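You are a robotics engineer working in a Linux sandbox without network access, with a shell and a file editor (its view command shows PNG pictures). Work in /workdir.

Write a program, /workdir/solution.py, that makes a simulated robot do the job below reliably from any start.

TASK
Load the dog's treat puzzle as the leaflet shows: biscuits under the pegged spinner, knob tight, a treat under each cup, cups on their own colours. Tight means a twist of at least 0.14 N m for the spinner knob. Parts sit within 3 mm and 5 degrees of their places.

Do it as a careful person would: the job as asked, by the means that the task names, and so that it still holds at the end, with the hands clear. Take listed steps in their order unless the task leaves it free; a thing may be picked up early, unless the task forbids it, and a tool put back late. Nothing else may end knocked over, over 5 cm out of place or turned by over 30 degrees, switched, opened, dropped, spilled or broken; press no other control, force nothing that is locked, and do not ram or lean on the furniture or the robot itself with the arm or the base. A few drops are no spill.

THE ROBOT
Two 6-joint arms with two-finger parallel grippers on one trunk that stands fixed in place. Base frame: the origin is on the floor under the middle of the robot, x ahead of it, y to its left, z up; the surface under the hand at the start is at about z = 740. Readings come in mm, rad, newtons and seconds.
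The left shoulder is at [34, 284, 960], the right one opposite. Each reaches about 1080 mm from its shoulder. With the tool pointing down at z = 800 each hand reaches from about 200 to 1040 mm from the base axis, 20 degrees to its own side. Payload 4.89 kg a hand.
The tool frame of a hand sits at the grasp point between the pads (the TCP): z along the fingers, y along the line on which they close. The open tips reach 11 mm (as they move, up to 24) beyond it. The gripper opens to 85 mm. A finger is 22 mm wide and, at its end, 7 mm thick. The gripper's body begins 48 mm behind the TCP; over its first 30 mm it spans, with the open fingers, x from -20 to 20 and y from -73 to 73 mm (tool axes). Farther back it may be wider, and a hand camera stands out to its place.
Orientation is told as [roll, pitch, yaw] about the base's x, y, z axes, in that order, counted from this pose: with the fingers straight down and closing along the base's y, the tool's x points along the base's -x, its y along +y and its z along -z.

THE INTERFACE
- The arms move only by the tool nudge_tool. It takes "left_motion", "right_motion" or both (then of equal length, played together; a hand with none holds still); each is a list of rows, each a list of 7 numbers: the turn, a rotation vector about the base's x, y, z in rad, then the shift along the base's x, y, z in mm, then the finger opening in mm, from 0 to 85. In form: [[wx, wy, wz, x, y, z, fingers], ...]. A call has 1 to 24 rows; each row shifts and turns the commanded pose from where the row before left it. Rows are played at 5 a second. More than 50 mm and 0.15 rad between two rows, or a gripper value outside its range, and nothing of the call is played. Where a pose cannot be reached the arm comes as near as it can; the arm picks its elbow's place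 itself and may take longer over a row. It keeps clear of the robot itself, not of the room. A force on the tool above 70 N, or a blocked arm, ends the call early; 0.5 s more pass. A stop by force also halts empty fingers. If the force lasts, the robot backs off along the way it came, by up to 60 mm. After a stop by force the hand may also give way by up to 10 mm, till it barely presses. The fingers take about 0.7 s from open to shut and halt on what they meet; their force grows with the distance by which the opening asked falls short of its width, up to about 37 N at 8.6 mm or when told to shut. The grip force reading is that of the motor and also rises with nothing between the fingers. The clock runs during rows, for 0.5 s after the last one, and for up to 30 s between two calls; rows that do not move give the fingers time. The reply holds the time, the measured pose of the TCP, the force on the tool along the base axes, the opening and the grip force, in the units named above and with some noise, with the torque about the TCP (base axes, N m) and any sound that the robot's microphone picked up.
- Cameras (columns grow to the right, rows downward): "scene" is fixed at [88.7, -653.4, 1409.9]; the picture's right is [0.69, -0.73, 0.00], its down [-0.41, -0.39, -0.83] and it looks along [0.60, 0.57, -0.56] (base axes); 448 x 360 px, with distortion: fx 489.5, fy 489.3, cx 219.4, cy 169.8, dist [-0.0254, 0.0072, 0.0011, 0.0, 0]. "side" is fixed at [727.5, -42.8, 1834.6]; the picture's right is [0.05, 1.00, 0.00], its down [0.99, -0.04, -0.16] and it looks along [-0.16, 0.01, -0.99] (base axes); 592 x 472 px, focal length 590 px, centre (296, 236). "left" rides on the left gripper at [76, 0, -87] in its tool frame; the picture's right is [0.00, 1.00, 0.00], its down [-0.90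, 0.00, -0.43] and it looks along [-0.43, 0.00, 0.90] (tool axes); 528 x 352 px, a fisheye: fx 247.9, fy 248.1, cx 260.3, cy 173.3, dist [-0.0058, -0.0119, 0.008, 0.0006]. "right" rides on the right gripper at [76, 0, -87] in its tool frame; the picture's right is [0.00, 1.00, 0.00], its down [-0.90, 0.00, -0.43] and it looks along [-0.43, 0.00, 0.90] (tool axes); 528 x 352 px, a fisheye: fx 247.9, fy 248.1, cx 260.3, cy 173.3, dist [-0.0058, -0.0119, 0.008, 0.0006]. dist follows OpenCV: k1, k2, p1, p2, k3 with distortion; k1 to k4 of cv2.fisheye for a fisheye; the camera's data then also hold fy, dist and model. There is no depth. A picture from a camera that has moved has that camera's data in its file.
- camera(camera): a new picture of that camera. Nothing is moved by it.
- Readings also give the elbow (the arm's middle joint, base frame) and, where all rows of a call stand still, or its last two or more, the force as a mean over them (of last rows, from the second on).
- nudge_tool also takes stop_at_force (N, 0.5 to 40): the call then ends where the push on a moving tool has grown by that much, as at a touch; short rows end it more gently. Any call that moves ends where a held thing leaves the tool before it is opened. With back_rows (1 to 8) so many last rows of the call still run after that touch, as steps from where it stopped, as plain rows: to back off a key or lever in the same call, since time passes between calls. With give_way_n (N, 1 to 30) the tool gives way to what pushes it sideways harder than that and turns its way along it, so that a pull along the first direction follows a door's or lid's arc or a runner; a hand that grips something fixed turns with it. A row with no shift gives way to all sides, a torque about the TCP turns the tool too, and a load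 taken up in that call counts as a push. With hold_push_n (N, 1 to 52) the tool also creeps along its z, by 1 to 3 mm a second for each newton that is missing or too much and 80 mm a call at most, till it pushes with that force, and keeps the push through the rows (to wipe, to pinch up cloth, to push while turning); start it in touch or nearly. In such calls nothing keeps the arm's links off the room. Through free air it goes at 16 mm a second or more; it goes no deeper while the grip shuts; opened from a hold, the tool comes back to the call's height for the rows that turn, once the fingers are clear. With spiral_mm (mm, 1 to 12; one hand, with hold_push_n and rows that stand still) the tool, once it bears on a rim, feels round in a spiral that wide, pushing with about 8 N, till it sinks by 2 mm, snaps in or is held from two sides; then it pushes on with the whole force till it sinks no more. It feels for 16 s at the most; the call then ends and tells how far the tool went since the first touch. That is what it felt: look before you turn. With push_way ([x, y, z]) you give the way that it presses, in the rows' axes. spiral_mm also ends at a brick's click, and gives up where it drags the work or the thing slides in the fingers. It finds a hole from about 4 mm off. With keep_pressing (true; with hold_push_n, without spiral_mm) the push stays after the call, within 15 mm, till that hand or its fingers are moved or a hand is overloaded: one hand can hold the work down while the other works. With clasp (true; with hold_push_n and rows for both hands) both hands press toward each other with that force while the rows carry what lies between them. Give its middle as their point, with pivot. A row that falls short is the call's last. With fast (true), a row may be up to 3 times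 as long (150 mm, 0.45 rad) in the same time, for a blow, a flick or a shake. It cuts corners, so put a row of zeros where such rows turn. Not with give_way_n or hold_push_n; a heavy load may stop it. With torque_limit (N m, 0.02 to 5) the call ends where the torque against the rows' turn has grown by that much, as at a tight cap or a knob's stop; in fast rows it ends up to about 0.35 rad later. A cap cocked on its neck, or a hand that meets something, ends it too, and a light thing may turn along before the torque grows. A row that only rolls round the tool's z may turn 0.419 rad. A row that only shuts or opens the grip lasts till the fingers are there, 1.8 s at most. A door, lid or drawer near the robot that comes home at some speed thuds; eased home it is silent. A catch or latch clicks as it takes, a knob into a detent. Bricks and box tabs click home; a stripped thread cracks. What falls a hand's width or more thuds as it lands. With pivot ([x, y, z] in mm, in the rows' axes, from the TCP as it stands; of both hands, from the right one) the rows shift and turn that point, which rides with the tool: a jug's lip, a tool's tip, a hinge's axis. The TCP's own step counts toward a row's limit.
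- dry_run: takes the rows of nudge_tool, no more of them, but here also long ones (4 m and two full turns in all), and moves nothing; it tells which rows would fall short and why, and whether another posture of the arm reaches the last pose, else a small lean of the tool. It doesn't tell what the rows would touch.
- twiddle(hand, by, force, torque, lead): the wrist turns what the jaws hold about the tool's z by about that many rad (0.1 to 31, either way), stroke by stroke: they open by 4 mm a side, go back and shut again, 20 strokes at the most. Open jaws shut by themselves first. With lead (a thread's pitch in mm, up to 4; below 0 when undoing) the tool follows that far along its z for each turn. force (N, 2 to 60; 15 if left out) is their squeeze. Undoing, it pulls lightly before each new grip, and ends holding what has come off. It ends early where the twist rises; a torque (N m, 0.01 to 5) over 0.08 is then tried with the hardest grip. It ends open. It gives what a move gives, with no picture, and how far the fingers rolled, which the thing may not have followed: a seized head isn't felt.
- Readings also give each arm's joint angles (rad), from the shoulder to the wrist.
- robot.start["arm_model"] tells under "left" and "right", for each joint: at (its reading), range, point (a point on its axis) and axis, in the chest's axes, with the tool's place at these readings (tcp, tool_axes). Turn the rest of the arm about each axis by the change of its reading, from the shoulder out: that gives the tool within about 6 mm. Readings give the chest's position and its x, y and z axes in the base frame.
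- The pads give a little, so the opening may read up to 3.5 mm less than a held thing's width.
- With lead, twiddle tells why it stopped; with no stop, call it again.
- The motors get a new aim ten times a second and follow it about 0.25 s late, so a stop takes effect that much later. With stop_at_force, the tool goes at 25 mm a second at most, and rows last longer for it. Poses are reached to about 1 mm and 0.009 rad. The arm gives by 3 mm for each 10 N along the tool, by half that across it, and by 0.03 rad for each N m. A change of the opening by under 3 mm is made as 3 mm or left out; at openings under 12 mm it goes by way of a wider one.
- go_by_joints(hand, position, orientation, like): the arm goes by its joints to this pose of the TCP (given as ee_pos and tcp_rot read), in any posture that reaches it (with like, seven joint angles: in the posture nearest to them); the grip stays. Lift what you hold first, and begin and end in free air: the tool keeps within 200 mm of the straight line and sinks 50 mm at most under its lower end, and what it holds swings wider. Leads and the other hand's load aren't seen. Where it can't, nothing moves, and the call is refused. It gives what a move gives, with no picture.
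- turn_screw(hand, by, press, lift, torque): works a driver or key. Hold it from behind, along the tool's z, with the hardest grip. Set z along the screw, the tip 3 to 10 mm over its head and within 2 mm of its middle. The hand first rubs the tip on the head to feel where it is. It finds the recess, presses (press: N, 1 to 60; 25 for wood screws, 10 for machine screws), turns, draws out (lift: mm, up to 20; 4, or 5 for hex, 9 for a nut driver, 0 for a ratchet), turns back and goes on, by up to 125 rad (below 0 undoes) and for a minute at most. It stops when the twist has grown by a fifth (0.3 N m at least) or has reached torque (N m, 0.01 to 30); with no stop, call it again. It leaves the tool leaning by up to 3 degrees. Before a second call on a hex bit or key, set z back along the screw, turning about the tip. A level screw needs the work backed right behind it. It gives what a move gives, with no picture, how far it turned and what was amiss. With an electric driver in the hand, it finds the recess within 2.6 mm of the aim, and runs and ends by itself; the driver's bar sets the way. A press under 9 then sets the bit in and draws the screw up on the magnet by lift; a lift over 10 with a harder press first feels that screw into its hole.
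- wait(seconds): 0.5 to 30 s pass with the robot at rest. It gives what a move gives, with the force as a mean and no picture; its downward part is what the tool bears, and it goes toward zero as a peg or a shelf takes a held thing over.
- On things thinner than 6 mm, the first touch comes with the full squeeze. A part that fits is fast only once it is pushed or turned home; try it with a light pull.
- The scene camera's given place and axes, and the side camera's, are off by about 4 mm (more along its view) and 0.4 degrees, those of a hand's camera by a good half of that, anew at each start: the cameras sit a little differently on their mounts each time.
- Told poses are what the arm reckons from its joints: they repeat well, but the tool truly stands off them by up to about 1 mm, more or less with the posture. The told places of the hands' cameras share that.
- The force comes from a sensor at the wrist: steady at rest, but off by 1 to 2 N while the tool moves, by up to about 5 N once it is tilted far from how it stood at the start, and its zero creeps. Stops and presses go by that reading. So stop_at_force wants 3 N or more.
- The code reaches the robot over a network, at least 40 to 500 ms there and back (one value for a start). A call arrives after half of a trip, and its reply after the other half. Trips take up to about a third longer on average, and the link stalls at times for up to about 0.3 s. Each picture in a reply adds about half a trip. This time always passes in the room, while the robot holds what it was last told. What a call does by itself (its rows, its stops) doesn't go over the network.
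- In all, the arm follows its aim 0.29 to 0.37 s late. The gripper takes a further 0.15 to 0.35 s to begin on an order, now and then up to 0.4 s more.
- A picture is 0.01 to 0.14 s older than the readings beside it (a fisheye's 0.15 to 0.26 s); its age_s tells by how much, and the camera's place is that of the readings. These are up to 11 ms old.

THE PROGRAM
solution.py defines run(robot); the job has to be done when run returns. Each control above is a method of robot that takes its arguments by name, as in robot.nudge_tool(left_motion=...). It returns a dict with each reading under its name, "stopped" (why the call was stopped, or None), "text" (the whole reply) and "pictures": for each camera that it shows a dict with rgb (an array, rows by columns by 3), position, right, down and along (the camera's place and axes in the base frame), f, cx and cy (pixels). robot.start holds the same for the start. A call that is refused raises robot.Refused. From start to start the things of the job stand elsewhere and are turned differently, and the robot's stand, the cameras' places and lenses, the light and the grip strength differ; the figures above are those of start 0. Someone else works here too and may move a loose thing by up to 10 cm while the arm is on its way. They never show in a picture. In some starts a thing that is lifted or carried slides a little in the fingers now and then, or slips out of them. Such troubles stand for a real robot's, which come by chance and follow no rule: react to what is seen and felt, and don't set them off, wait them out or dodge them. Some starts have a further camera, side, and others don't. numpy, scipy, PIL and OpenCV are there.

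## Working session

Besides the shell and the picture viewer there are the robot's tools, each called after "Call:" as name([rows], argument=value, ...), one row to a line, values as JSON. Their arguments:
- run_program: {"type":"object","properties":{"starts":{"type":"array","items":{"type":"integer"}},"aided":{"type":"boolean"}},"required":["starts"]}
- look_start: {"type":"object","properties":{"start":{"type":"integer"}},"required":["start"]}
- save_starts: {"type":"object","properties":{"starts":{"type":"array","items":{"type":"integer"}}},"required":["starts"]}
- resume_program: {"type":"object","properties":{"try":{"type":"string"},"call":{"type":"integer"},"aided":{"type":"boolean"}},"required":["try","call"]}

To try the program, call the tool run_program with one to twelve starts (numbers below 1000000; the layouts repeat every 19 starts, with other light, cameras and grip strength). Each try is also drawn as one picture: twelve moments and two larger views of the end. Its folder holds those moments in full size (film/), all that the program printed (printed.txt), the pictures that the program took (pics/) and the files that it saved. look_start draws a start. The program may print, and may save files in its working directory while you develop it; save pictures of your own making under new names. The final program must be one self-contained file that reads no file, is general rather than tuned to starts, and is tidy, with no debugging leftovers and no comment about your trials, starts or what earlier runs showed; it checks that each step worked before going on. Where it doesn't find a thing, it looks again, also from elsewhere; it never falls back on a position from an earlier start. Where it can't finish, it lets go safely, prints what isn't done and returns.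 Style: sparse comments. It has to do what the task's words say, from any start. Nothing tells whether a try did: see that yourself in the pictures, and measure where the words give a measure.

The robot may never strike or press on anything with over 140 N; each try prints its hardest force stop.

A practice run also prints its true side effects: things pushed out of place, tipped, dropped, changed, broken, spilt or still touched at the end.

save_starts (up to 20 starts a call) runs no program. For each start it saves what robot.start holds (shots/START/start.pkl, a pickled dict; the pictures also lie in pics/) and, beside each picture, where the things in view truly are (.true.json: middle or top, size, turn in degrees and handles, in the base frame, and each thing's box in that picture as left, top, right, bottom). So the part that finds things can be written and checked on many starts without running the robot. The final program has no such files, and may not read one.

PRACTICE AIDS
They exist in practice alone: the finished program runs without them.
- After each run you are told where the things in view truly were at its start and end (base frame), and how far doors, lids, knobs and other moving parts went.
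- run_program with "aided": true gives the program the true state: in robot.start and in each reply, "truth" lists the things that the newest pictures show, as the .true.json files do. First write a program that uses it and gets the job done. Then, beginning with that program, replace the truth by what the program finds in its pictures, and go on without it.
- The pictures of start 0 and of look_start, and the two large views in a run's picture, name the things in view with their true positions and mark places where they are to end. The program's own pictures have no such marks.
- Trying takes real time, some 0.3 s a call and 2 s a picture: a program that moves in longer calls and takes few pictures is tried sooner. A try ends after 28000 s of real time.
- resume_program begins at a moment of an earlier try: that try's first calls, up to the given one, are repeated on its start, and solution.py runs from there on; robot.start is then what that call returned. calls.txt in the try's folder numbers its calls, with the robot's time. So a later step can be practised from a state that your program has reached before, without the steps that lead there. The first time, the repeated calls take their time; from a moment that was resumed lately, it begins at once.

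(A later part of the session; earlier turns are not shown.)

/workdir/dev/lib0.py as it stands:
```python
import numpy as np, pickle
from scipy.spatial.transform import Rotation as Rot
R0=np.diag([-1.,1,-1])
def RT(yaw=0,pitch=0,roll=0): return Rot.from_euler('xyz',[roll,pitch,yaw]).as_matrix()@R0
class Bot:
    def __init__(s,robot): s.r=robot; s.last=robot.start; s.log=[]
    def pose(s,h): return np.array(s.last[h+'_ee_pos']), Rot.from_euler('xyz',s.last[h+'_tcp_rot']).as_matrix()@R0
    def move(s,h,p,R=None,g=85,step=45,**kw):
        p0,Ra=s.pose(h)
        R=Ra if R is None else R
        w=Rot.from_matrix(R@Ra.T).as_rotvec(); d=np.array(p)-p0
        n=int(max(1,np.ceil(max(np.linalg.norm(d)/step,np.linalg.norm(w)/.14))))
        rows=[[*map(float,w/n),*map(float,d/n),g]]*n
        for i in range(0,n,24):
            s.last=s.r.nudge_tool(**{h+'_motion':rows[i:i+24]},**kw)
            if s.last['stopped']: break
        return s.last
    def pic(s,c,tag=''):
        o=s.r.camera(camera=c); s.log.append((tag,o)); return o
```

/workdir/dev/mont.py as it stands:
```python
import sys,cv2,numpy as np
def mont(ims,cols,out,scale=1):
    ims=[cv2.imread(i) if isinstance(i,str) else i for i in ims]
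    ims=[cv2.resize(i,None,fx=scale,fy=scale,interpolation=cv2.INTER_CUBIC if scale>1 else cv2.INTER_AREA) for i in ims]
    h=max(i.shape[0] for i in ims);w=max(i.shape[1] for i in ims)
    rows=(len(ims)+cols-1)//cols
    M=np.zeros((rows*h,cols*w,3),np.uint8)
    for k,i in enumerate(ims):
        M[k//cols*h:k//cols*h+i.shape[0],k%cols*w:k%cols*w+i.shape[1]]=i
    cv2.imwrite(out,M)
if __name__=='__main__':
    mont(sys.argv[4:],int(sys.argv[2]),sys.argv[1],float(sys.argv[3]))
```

View /workdir/v/a.png

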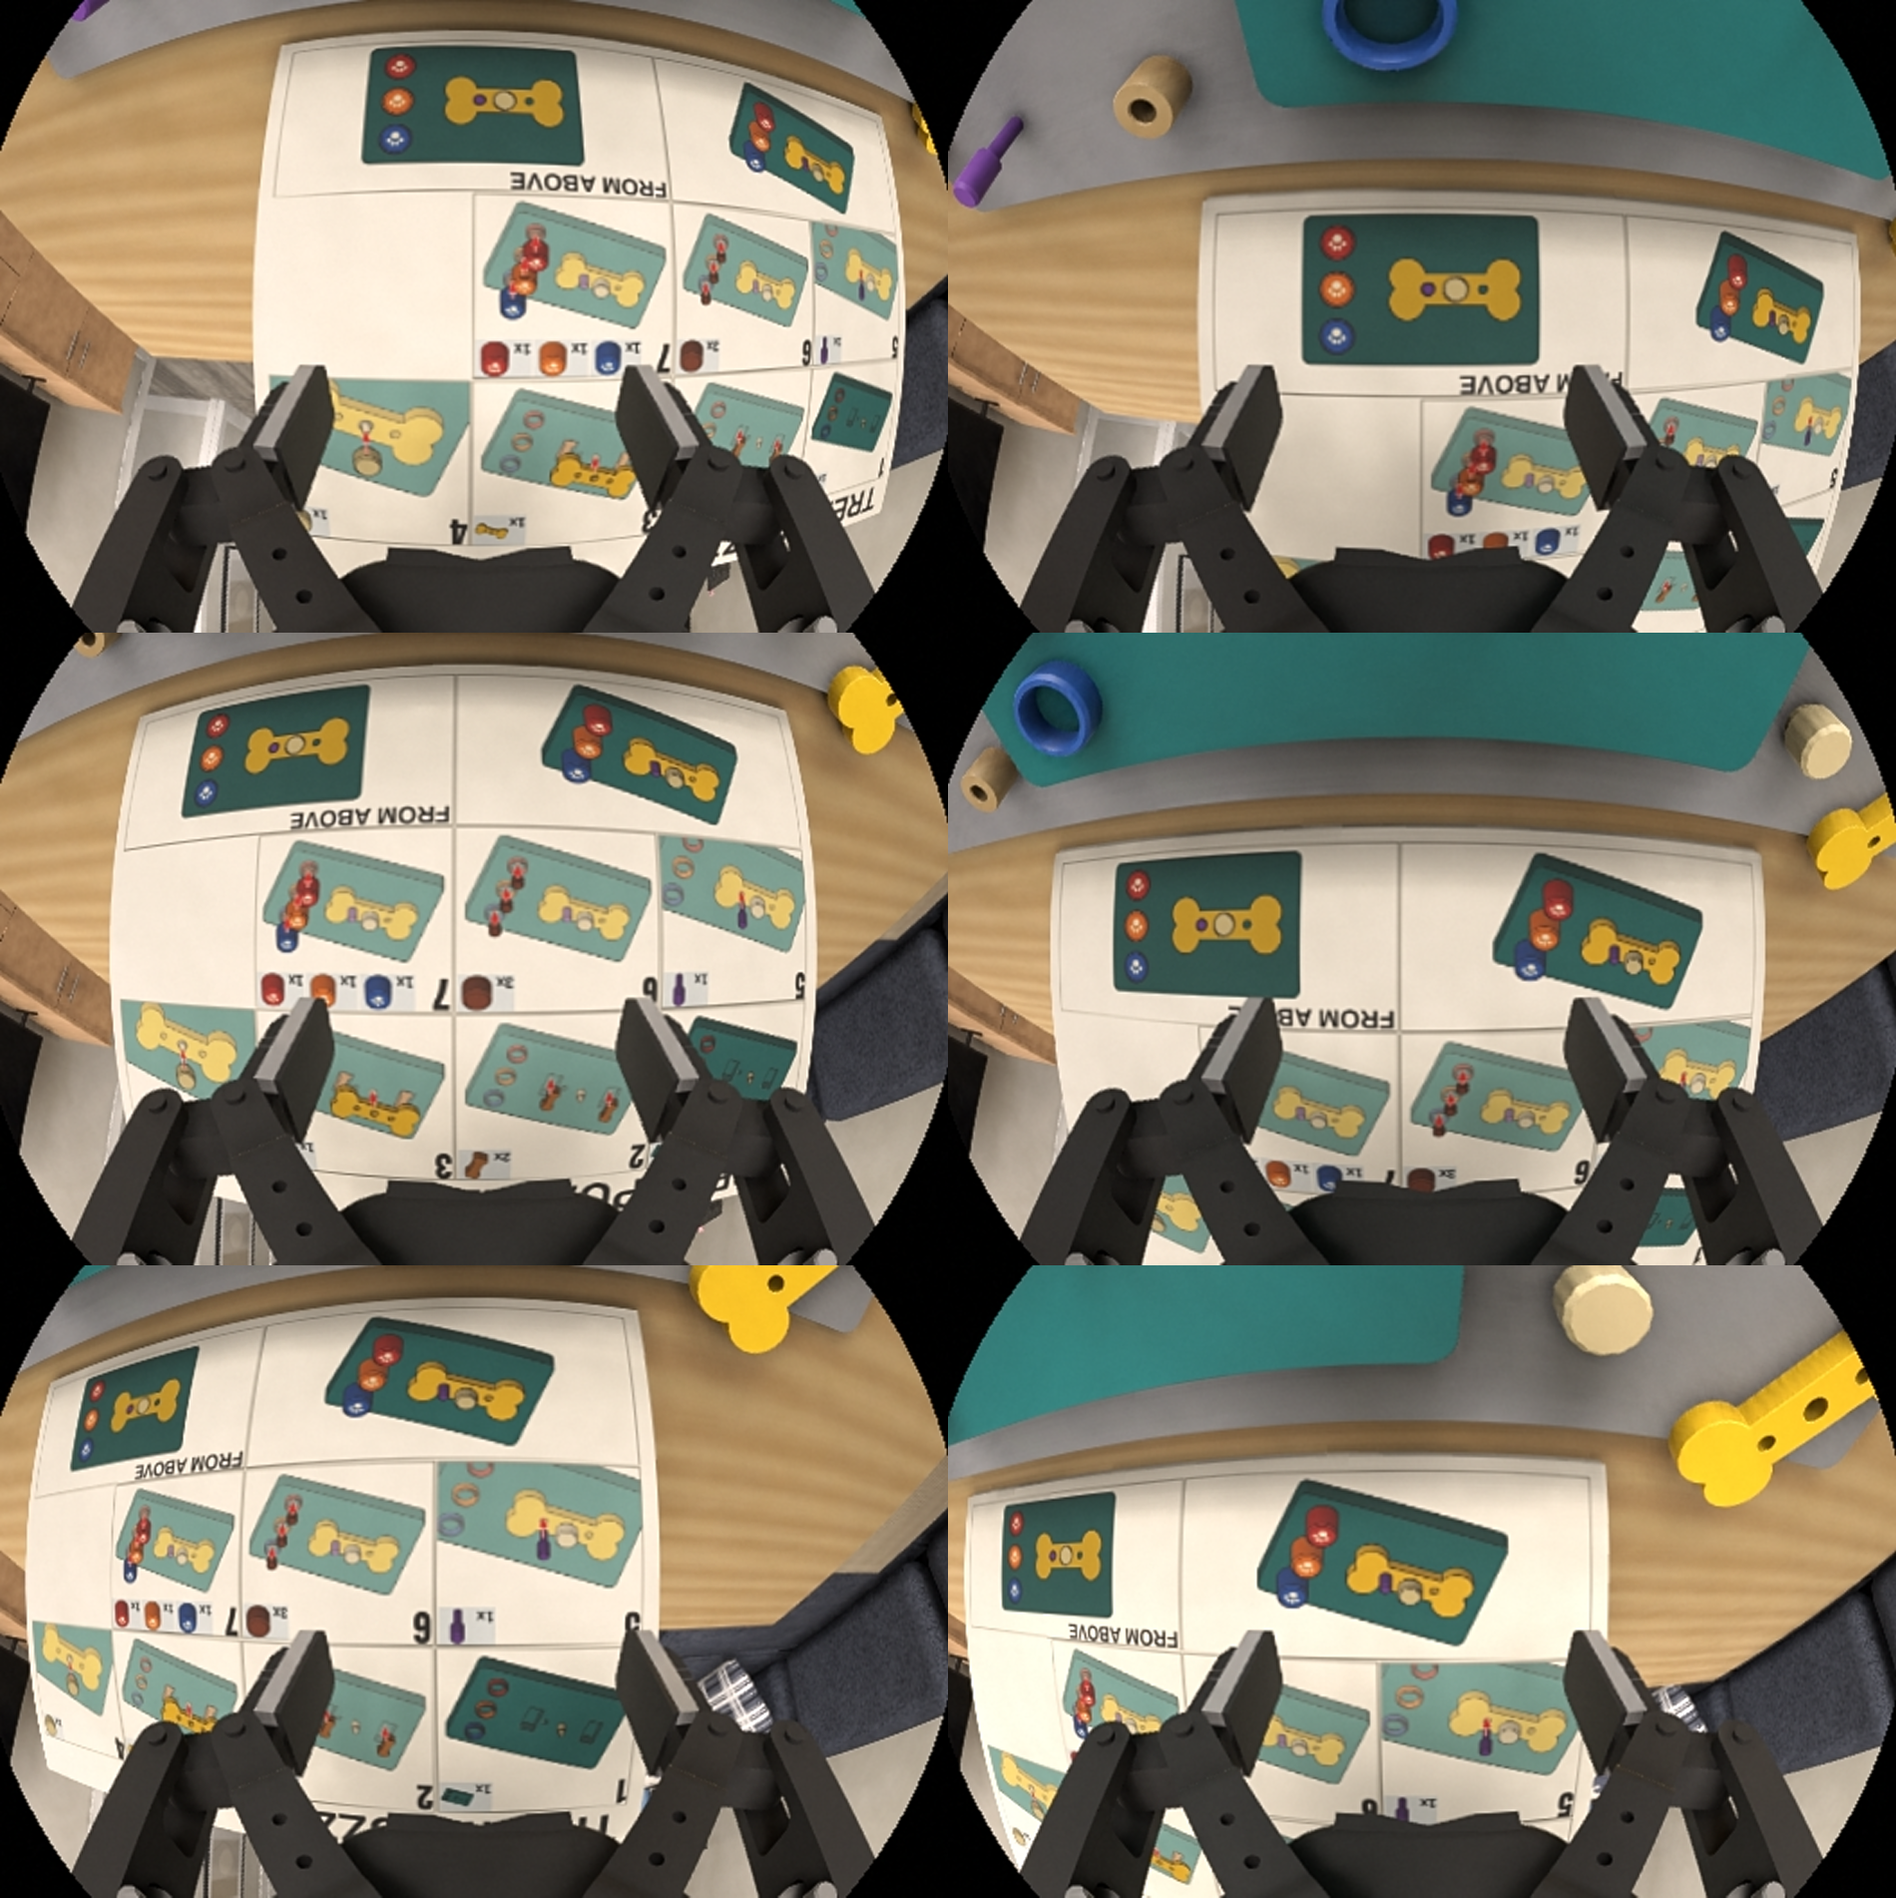

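```bash
cd /workdir && P=($(ls runs/002_start0/pics/*.png | grep -v 000_)); python3 dev/mont.py v/a.png 3 1.2 ${P[@]:7:11}
```

```text
(no output)
```

View /workdir/v/a.png

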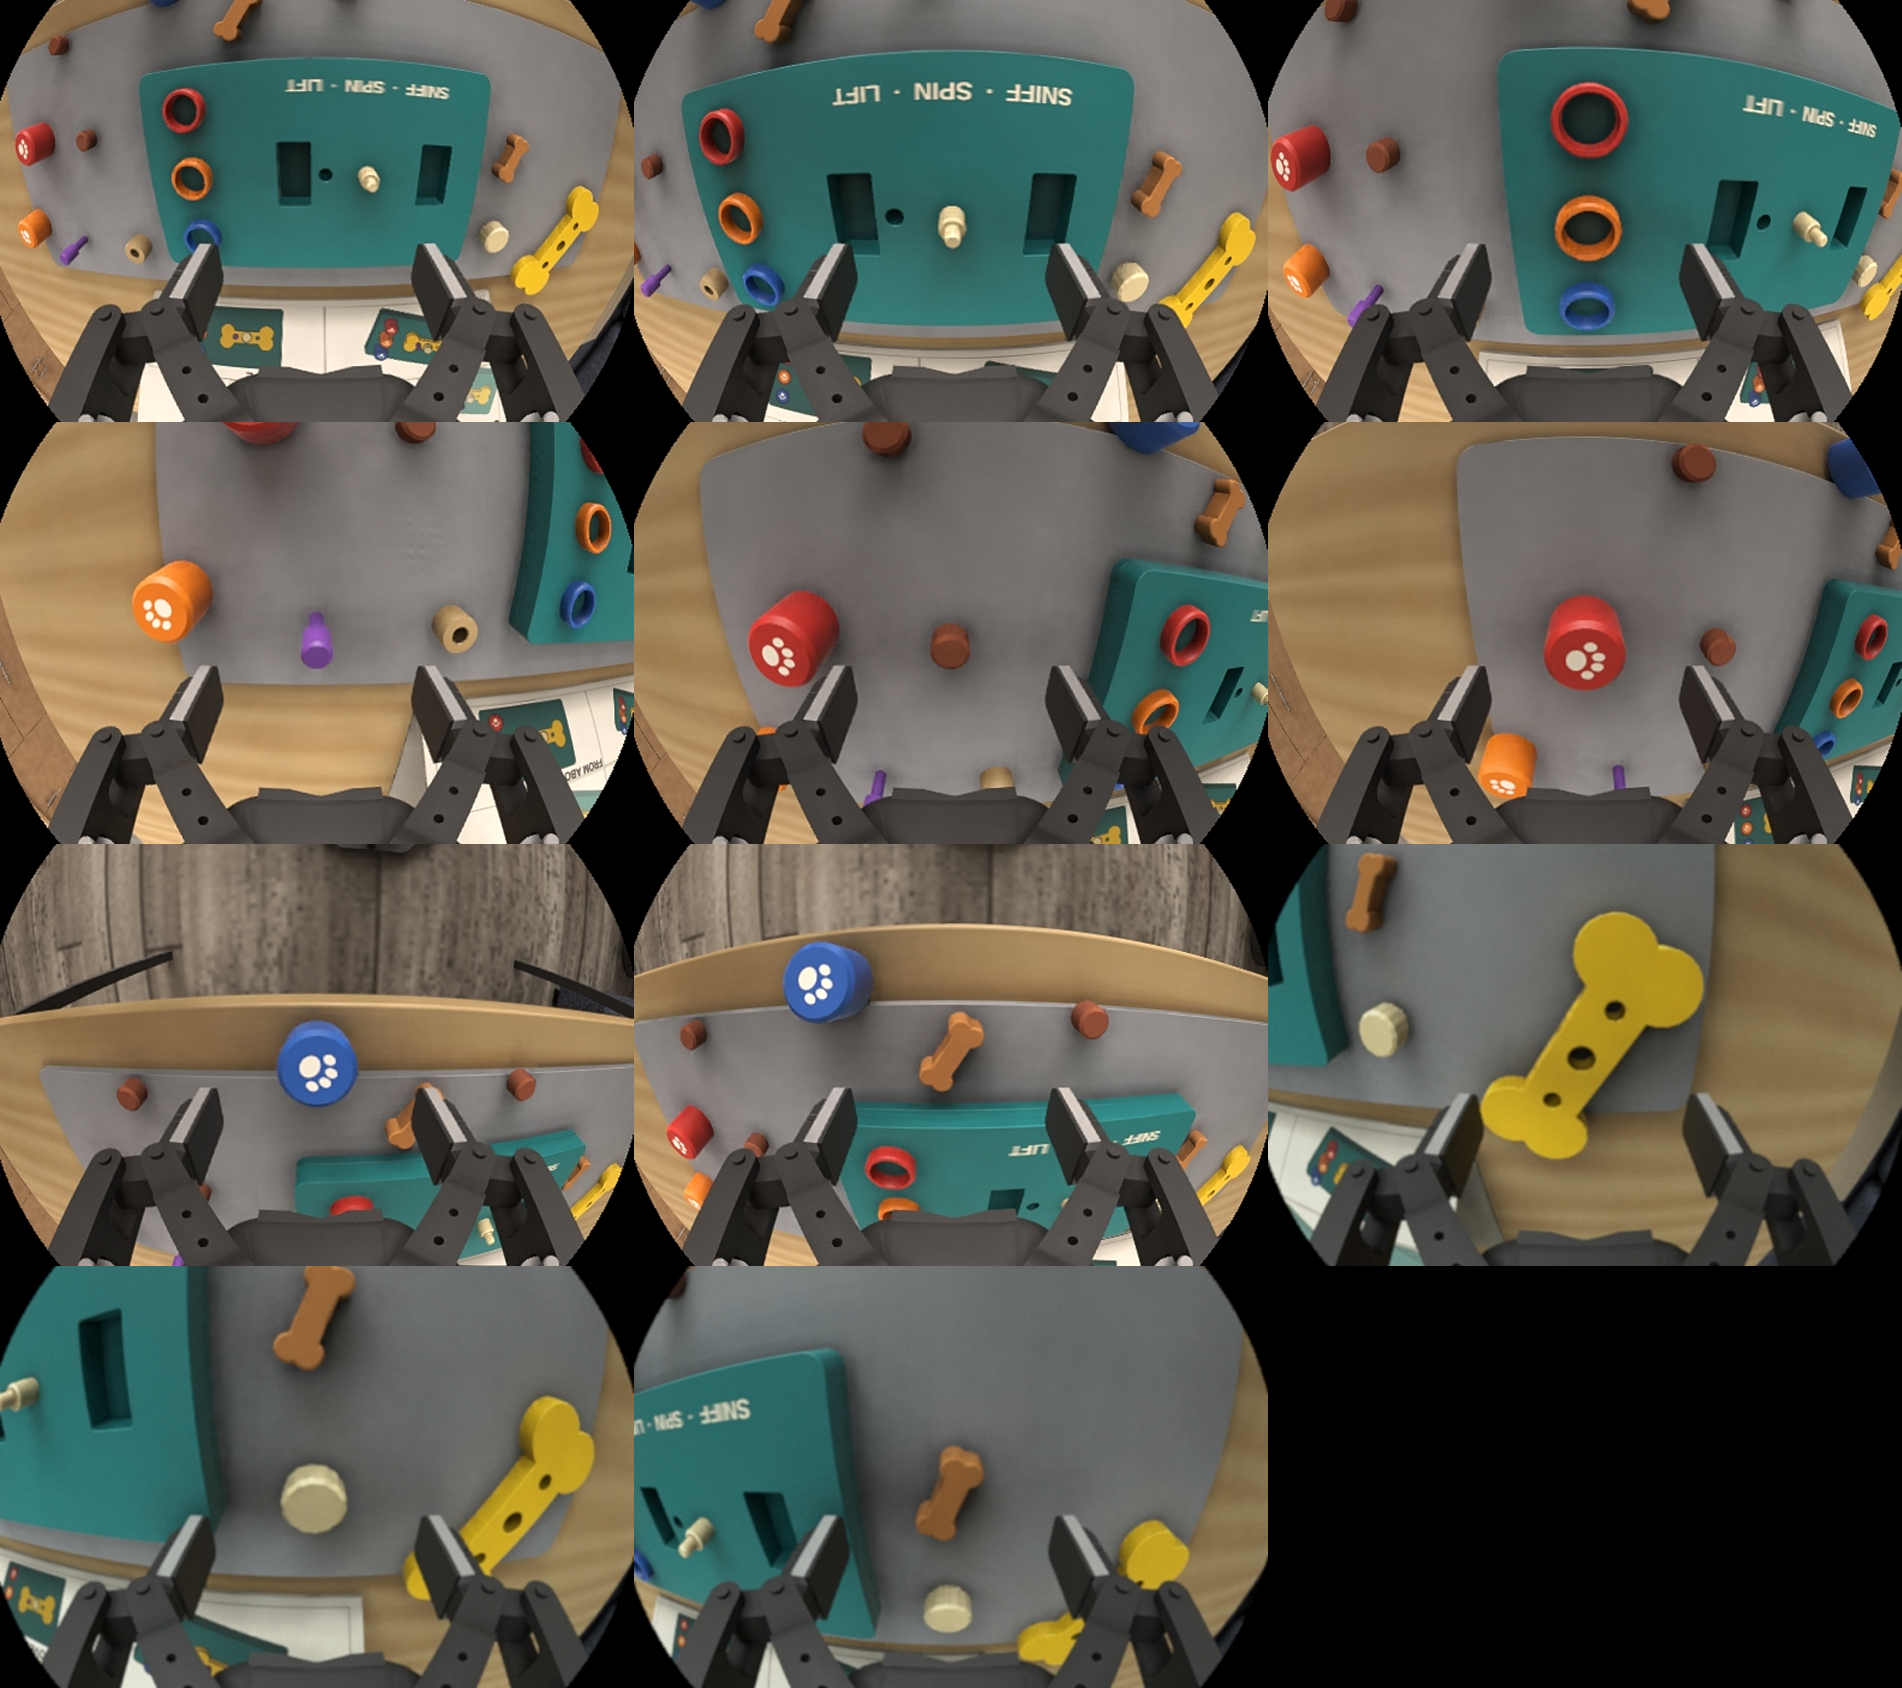

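```bash
cd /workdir && cat dev/lib0.py > solution.py; cat >> solution.py <<'E'
def view(b,h,t,yaw,pitch,dist,up=0.12):
    R=Rot.from_euler('z',yaw).as_matrix()@RT(0,pitch)
    a=np.arctan2(.43,.9)-up
    d=R@np.array([-np.sin(a),0,np.cos(a)])
    p=np.array(t)-d*dist-R@np.array([76,0,-87])
    assert p[2]>812,p
    o=b.move(h,p,R); b.move(h,p,R); b.pic(h)
def run(robot):
    b=Bot(robot)
    b.move('left',[400,600,1050])
    h='right'
    b.move(h,[640,-60,950],RT())
    for yaw in (0,-1.5,-2.7): view(b,h,[690,-40,772],yaw,0,230)
    for yaw in (-2.7,-1.5,0,1.5): view(b,h,[690,0,772],yaw,0,145)
    for yaw in (1.5,0,-1.5): view(b,h,[690,-145,772],yaw,0,140)
    view(b,h,[690,-145,772],0,.35,130)
    view(b,h,[690,0,772],0,.35,165)
    view(b,h,[690,0,785],0,-.7,110,-.1)
    view(b,h,[690,-145,785],1.4,-.7,110,-.1)
    for t in ([772,-321,775],[652,-267,756],[644,-350,766]):
        b.move(h,[t[0]-30,t[1],880],RT())
        view(b,h,t,0,-.75,130,.1)
    b.move(h,[700,-330,880],RT())
    view(b,h,[700,-330,760],1.5,0,170)
    view(b,h,[644,-350,784],0,.35,145)
    b.move(h,[700,150,900],RT())
    view(b,h,[715,147,760],0,.35,170)
    view(b,h,[778,268,760],0,.35,170)
    view(b,h,[778,268,760],1,0,160)
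    view(b,h,[715,147,760],1.2,-.7,140,.1)
    view(b,h,[715,147,760],0,0,160)
    view(b,h,[715,147,760],-1.2,-.5,140,.1)
E
sed -i 's/assert p\[2\]>812,p/p[2]=max(p[2],822)/' solution.py
```

```text
(no output)
```

Call:
run_program(starts=[0], aided=true)

```text
start 0: the program ran to its end; ended at 106 s after 82 calls; force stops 0; side effects: none; picture: runs/003_start0/film.png
truly, at the start (base frame, mm): treat puzzle base middle [690.0, -40.0, 775.0], turned -90.0 degrees; bone biscuit middle [562.0, -99.0, 756.0], turned 149.0 degrees; bone biscuit middle [675.0, 147.0, 756.0], turned -22.0 degrees; bone spinner middle [778.0, 268.0, 755.0], turned -32.0 degrees; lock peg middle [772.0, -321.0, 772.0], turned 71.0 degrees; round treat middle [652.0, -267.0, 756.0], turned 178.0 degrees; red paw cup middle [644.0, -350.0, 766.0], turned -5.0 degrees; round treat middle [540.0, -16.0, 756.0], turned 131.0 degrees; orange paw cup middle [753.0, -408.0, 766.0], turned -141.0 degrees; round treat middle [547.0, -295.0, 756.0], turned -47.0 degrees; blue paw cup middle [517.0, -165.0, 762.0], turned -33.0 degrees; spinner knob middle [759.0, 147.0, 759.0], turned -111.0 degrees; grey feeding mat middle [680.0, -40.0, 754.0], turned -90.0 degrees
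truly, at the end (base frame, mm): treat puzzle base middle [690.0, -40.0, 775.0], turned -90.0 degrees; bone biscuit middle [562.0, -99.0, 756.0], turned 149.0 degrees; bone biscuit middle [675.0, 147.0, 756.0], turned -22.0 degrees; bone spinner middle [778.0, 268.0, 755.0], turned -32.0 degrees; lock peg middle [772.0, -321.0, 772.0], turned 71.0 degrees; round treat middle [652.0, -267.0, 756.0], turned 178.0 degrees; red paw cup middle [644.0, -350.0, 766.0], turned -5.0 degrees; round treat middle [540.0, -16.0, 756.0], turned 131.0 degrees; orange paw cup middle [753.0, -408.0, 766.0], turned -141.0 degrees; round treat middle [547.0, -295.0, 756.0], turned -47.0 degrees; blue paw cup middle [517.0, -165.0, 762.0], turned -33.0 degrees; spinner knob middle [759.0, 147.0, 759.0], turned -111.0 degrees; grey feeding mat middle [680.0, -40.0, 754.0], turned -90.0 degrees; treat puzzle leaflet middle [944.0, -30.0, 873.0], turned -90.0 degrees
```

```bash
cd /workdir && cat > dev/cam0.py <<'E'
import json,glob,cv2,numpy as np
def load(f):
    d=json.load(open(f[:-4]+'.json')); d['rgb']=cv2.imread(f)[:,:,::-1]; return d
def proj(c,P):
    Q=(np.asarray(P)-c['position'])@np.array([c['right'],c['down'],c['along']]).T
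    r=np.hypot(Q[...,0],Q[...,1])+1e-9; t=np.arctan2(r,Q[...,2]); k=c['dist']; t2=t*t
    td=t*(1+t2*(k[0]+t2*(k[1]+t2*(k[2]+t2*k[3]))))
    return np.stack([c['cx']+c['f']*td*Q[...,0]/r,c['cy']+c['fy']*td*Q[...,1]/r],-1)
def ortho(c,o,ex,ey,w,h,s):
    u,v=np.meshgrid((np.arange(int(w*s))+.5)/s-w/2,h/2-(np.arange(int(h*s))+.5)/s)
    P=np.array(o)+u[...,None]*np.array(ex)+v[...,None]*np.array(ey)
    m=proj(c,P).astype(np.float32)
    return np.ascontiguousarray(cv2.remap(c['rgb'],m[...,0],m[...,1],cv2.INTER_CUBIC)[:,:,::-1])
def facing(c,o,w,s):
    d=np.array(o)-c['position']; d/=np.linalg.norm(d); ex=np.cross(d,[0,0,1]); ex/=np.linalg.norm(ex); ey=np.cross(ex,d)
    return ortho(c,o,ex,ey,w,w,s)
E
cat > dev/t1.py <<'E'
from cam0 import *; from mont import mont
F=[f for f in sorted(glob.glob('/workdir/runs/003_start0/pics/*.png')) if '000_' not in f]; C=[load(f) for f in F]; print(len(C))
ims=[facing(C[12],[690,0,787],60,7),facing(C[13],[690,-145,778],60,7),facing(C[14],[772,-321,772],60,7),facing(C[15],[652,-267,756],60,7),
facing(C[16],[644,-350,766],60,7),facing(C[22],[759,147,759],60,7),facing(C[22],[675,147,756],60,7)]
def ax(a): a=np.radians(a); return [np.cos(a),np.sin(a),0],[-np.sin(a),np.cos(a),0]
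ims+=[ortho(C[19],[675,147,764],*ax(-22),60,60,7),ortho(C[19],[759,147,770],*ax(-111),60,60,7),ortho(C[18],[644,-350,784],*ax(-5),60,60,7),ortho(C[10],[690,-145,782],*ax(-90),60,60,7),ortho(C[20],[778,268,762],*ax(-32),168,168,2.5)]
mont(ims,4,'/workdir/v/a.png')
E
cd dev && python3 t1.py
```

```text
25
```

View /workdir/v/a.png

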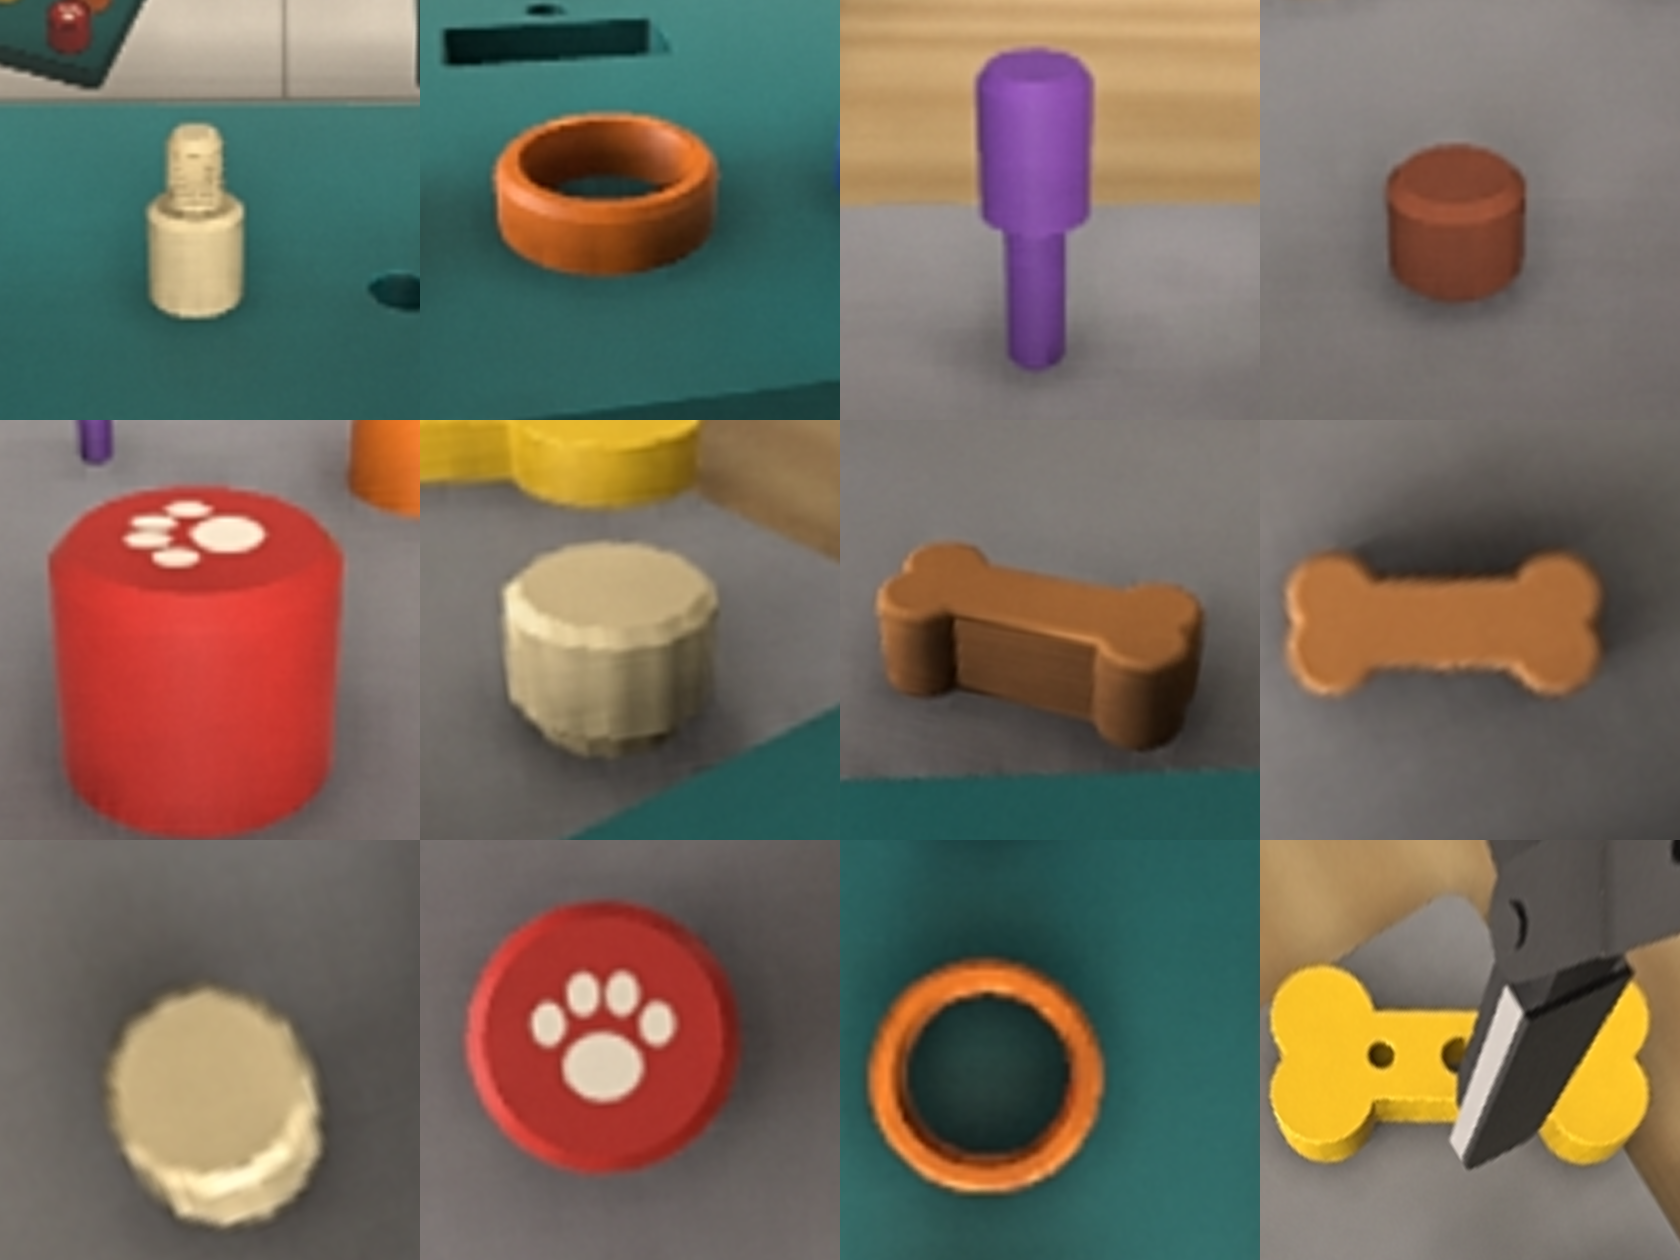

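```bash
cd /workdir && cat > dev/t2.py <<'E'
from cam0 import *; from mont import mont
F=[f for f in sorted(glob.glob('/workdir/runs/003_start0/pics/*.png')) if '000_' not in f]; C=[load(f) for f in F]
def ax(a): a=np.radians(a); return [np.cos(a),np.sin(a),0],[-np.sin(a),np.cos(a),0]
def grid(im,s,st=20):
    h,w=im.shape[:2]
    for k in range(-10,11):
        x=int(w/2+k*st*s); y=int(h/2-k*st*s)
        cv2.line(im,(x,0),(x,12),(255,255,255),1); cv2.putText(im,str(k*st),(x-10,24),0,.4,(255,255,255))
        cv2.line(im,(0,y),(12,y),(255,255,255),1); cv2.putText(im,str(k*st),(14,y+4),0,.4,(255,255,255))
    return im
a=grid(ortho(C[0],[690,-40,774],*ax(-90),300,200,3.5),3.5)
b=grid(ortho(load('/workdir/runs/002_start0/pics/052_left.png'),[778,268,762],*ax(-32),170,200,3.5),3.5)
cv2.imwrite('/workdir/v/a.png',np.hstack([a,b]))
E
cd dev && python3 t2.py
```

```text
(no output)
```

View /workdir/v/a.png

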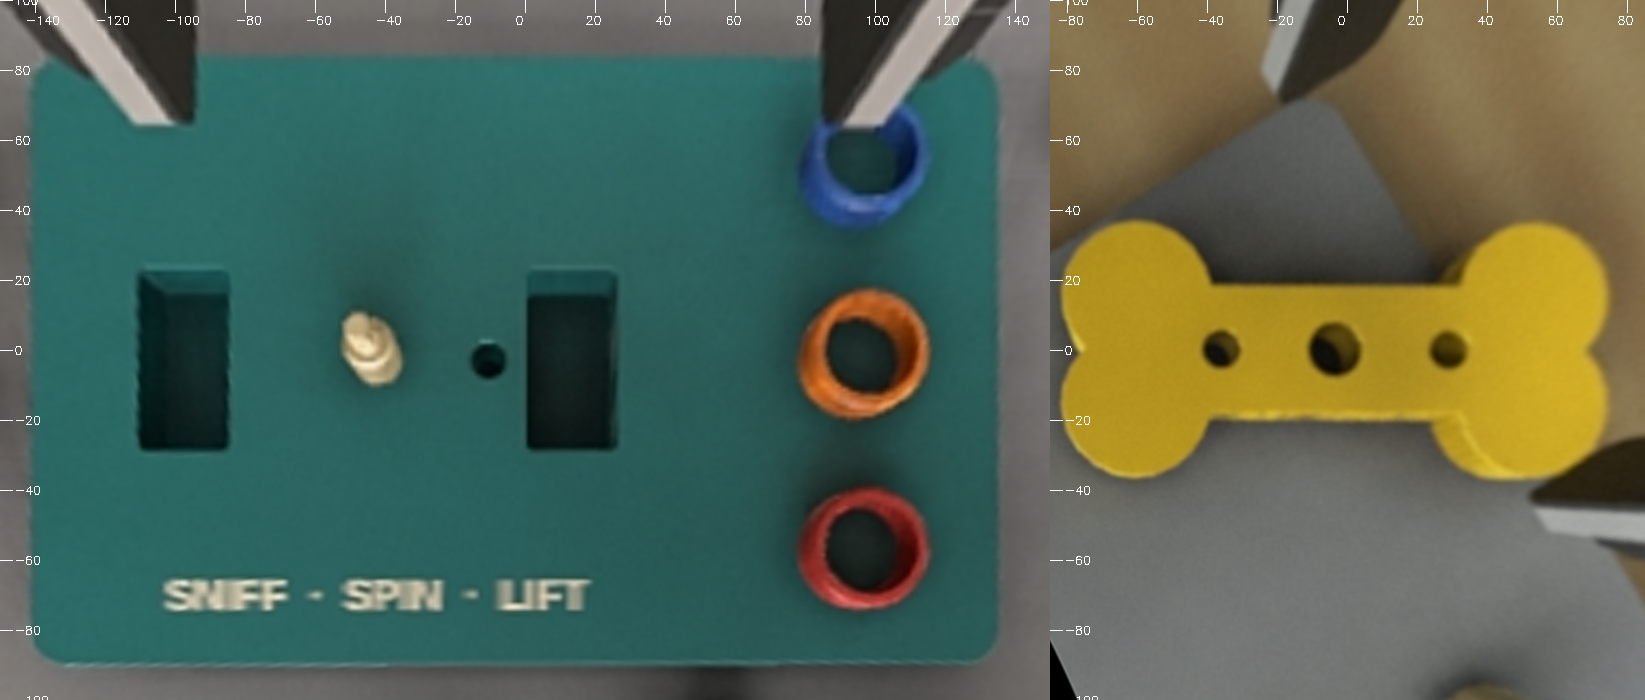

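Call:
save_starts(starts=[19,20,21,22,23,24,25,26,27,28,29,30,31,32,33,34,35,36,37])

```text
shots/19: start.pkl, pics/000_scene.true.json, pics/000_right.true.json, pics/000_left.true.json, pics/000_side.true.json
shots/20: start.pkl, pics/000_scene.true.json, pics/000_right.true.json, pics/000_left.true.json, pics/000_side.true.json
shots/21: start.pkl, pics/000_scene.true.json, pics/000_right.true.json, pics/000_left.true.json, pics/000_side.true.json
shots/22: start.pkl, pics/000_scene.true.json, pics/000_right.true.json, pics/000_left.true.json, pics/000_side.true.json
shots/23: start.pkl, pics/000_scene.true.json, pics/000_right.true.json, pics/000_left.true.json, pics/000_side.true.json
shots/24: start.pkl, pics/000_scene.true.json, pics/000_right.true.json, pics/000_left.true.json, pics/000_side.true.json
shots/25: start.pkl, pics/000_scene.true.json, pics/000_right.true.json, pics/000_left.true.json, pics/000_side.true.json
shots/26: start.pkl, pics/000_scene.true.json, pics/000_right.true.json, pics/000_left.true.json, pics/000_side.true.json
shots/27: start.pkl, pics/000_scene.true.json, pics/000_right.true.json, pics/000_left.true.json, pics/000_side.true.json
shots/28: start.pkl, pics/000_scene.true.json, pics/000_right.true.json, pics/000_left.true.json, pics/000_side.true.json
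shots/29: start.pkl, pics/000_scene.true.json, pics/000_right.true.json, pics/000_left.true.json, pics/000_side.true.json
shots/30: start.pkl, pics/000_scene.true.json, pics/000_right.true.json, pics/000_left.true.json, pics/000_side.true.json
shots/31: start.pkl, pics/000_scene.true.json, pics/000_right.true.json, pics/000_left.true.json, pics/000_side.true.json
shots/32: start.pkl, pics/000_scene.true.json, pics/000_right.true.json, pics/000_left.true.json, pics/000_side.true.json
shots/33: start.pkl, pics/000_scene.true.json, pics/000_right.true.json, pics/000_left.true.json, pics/000_side.true.json
shots/34: start.pkl, pics/000_scene.true.json, pics/000_right.true.json, pics/000_left.true.json, pics/000_side.true.json
shots/35: start.pkl, pics/000_scene.true.json, pics/000_right.true.json, pics/000_left.true.json, pics/000_side.true.json
shots/36: start.pkl, pics/000_scene.true.json, pics/000_right.true.json, pics/000_left.true.json, pics/000_side.true.json
shots/37: start.pkl, pics/000_scene.true.json, pics/000_right.true.json, pics/000_left.true.json, pics/000_side.true.json
```

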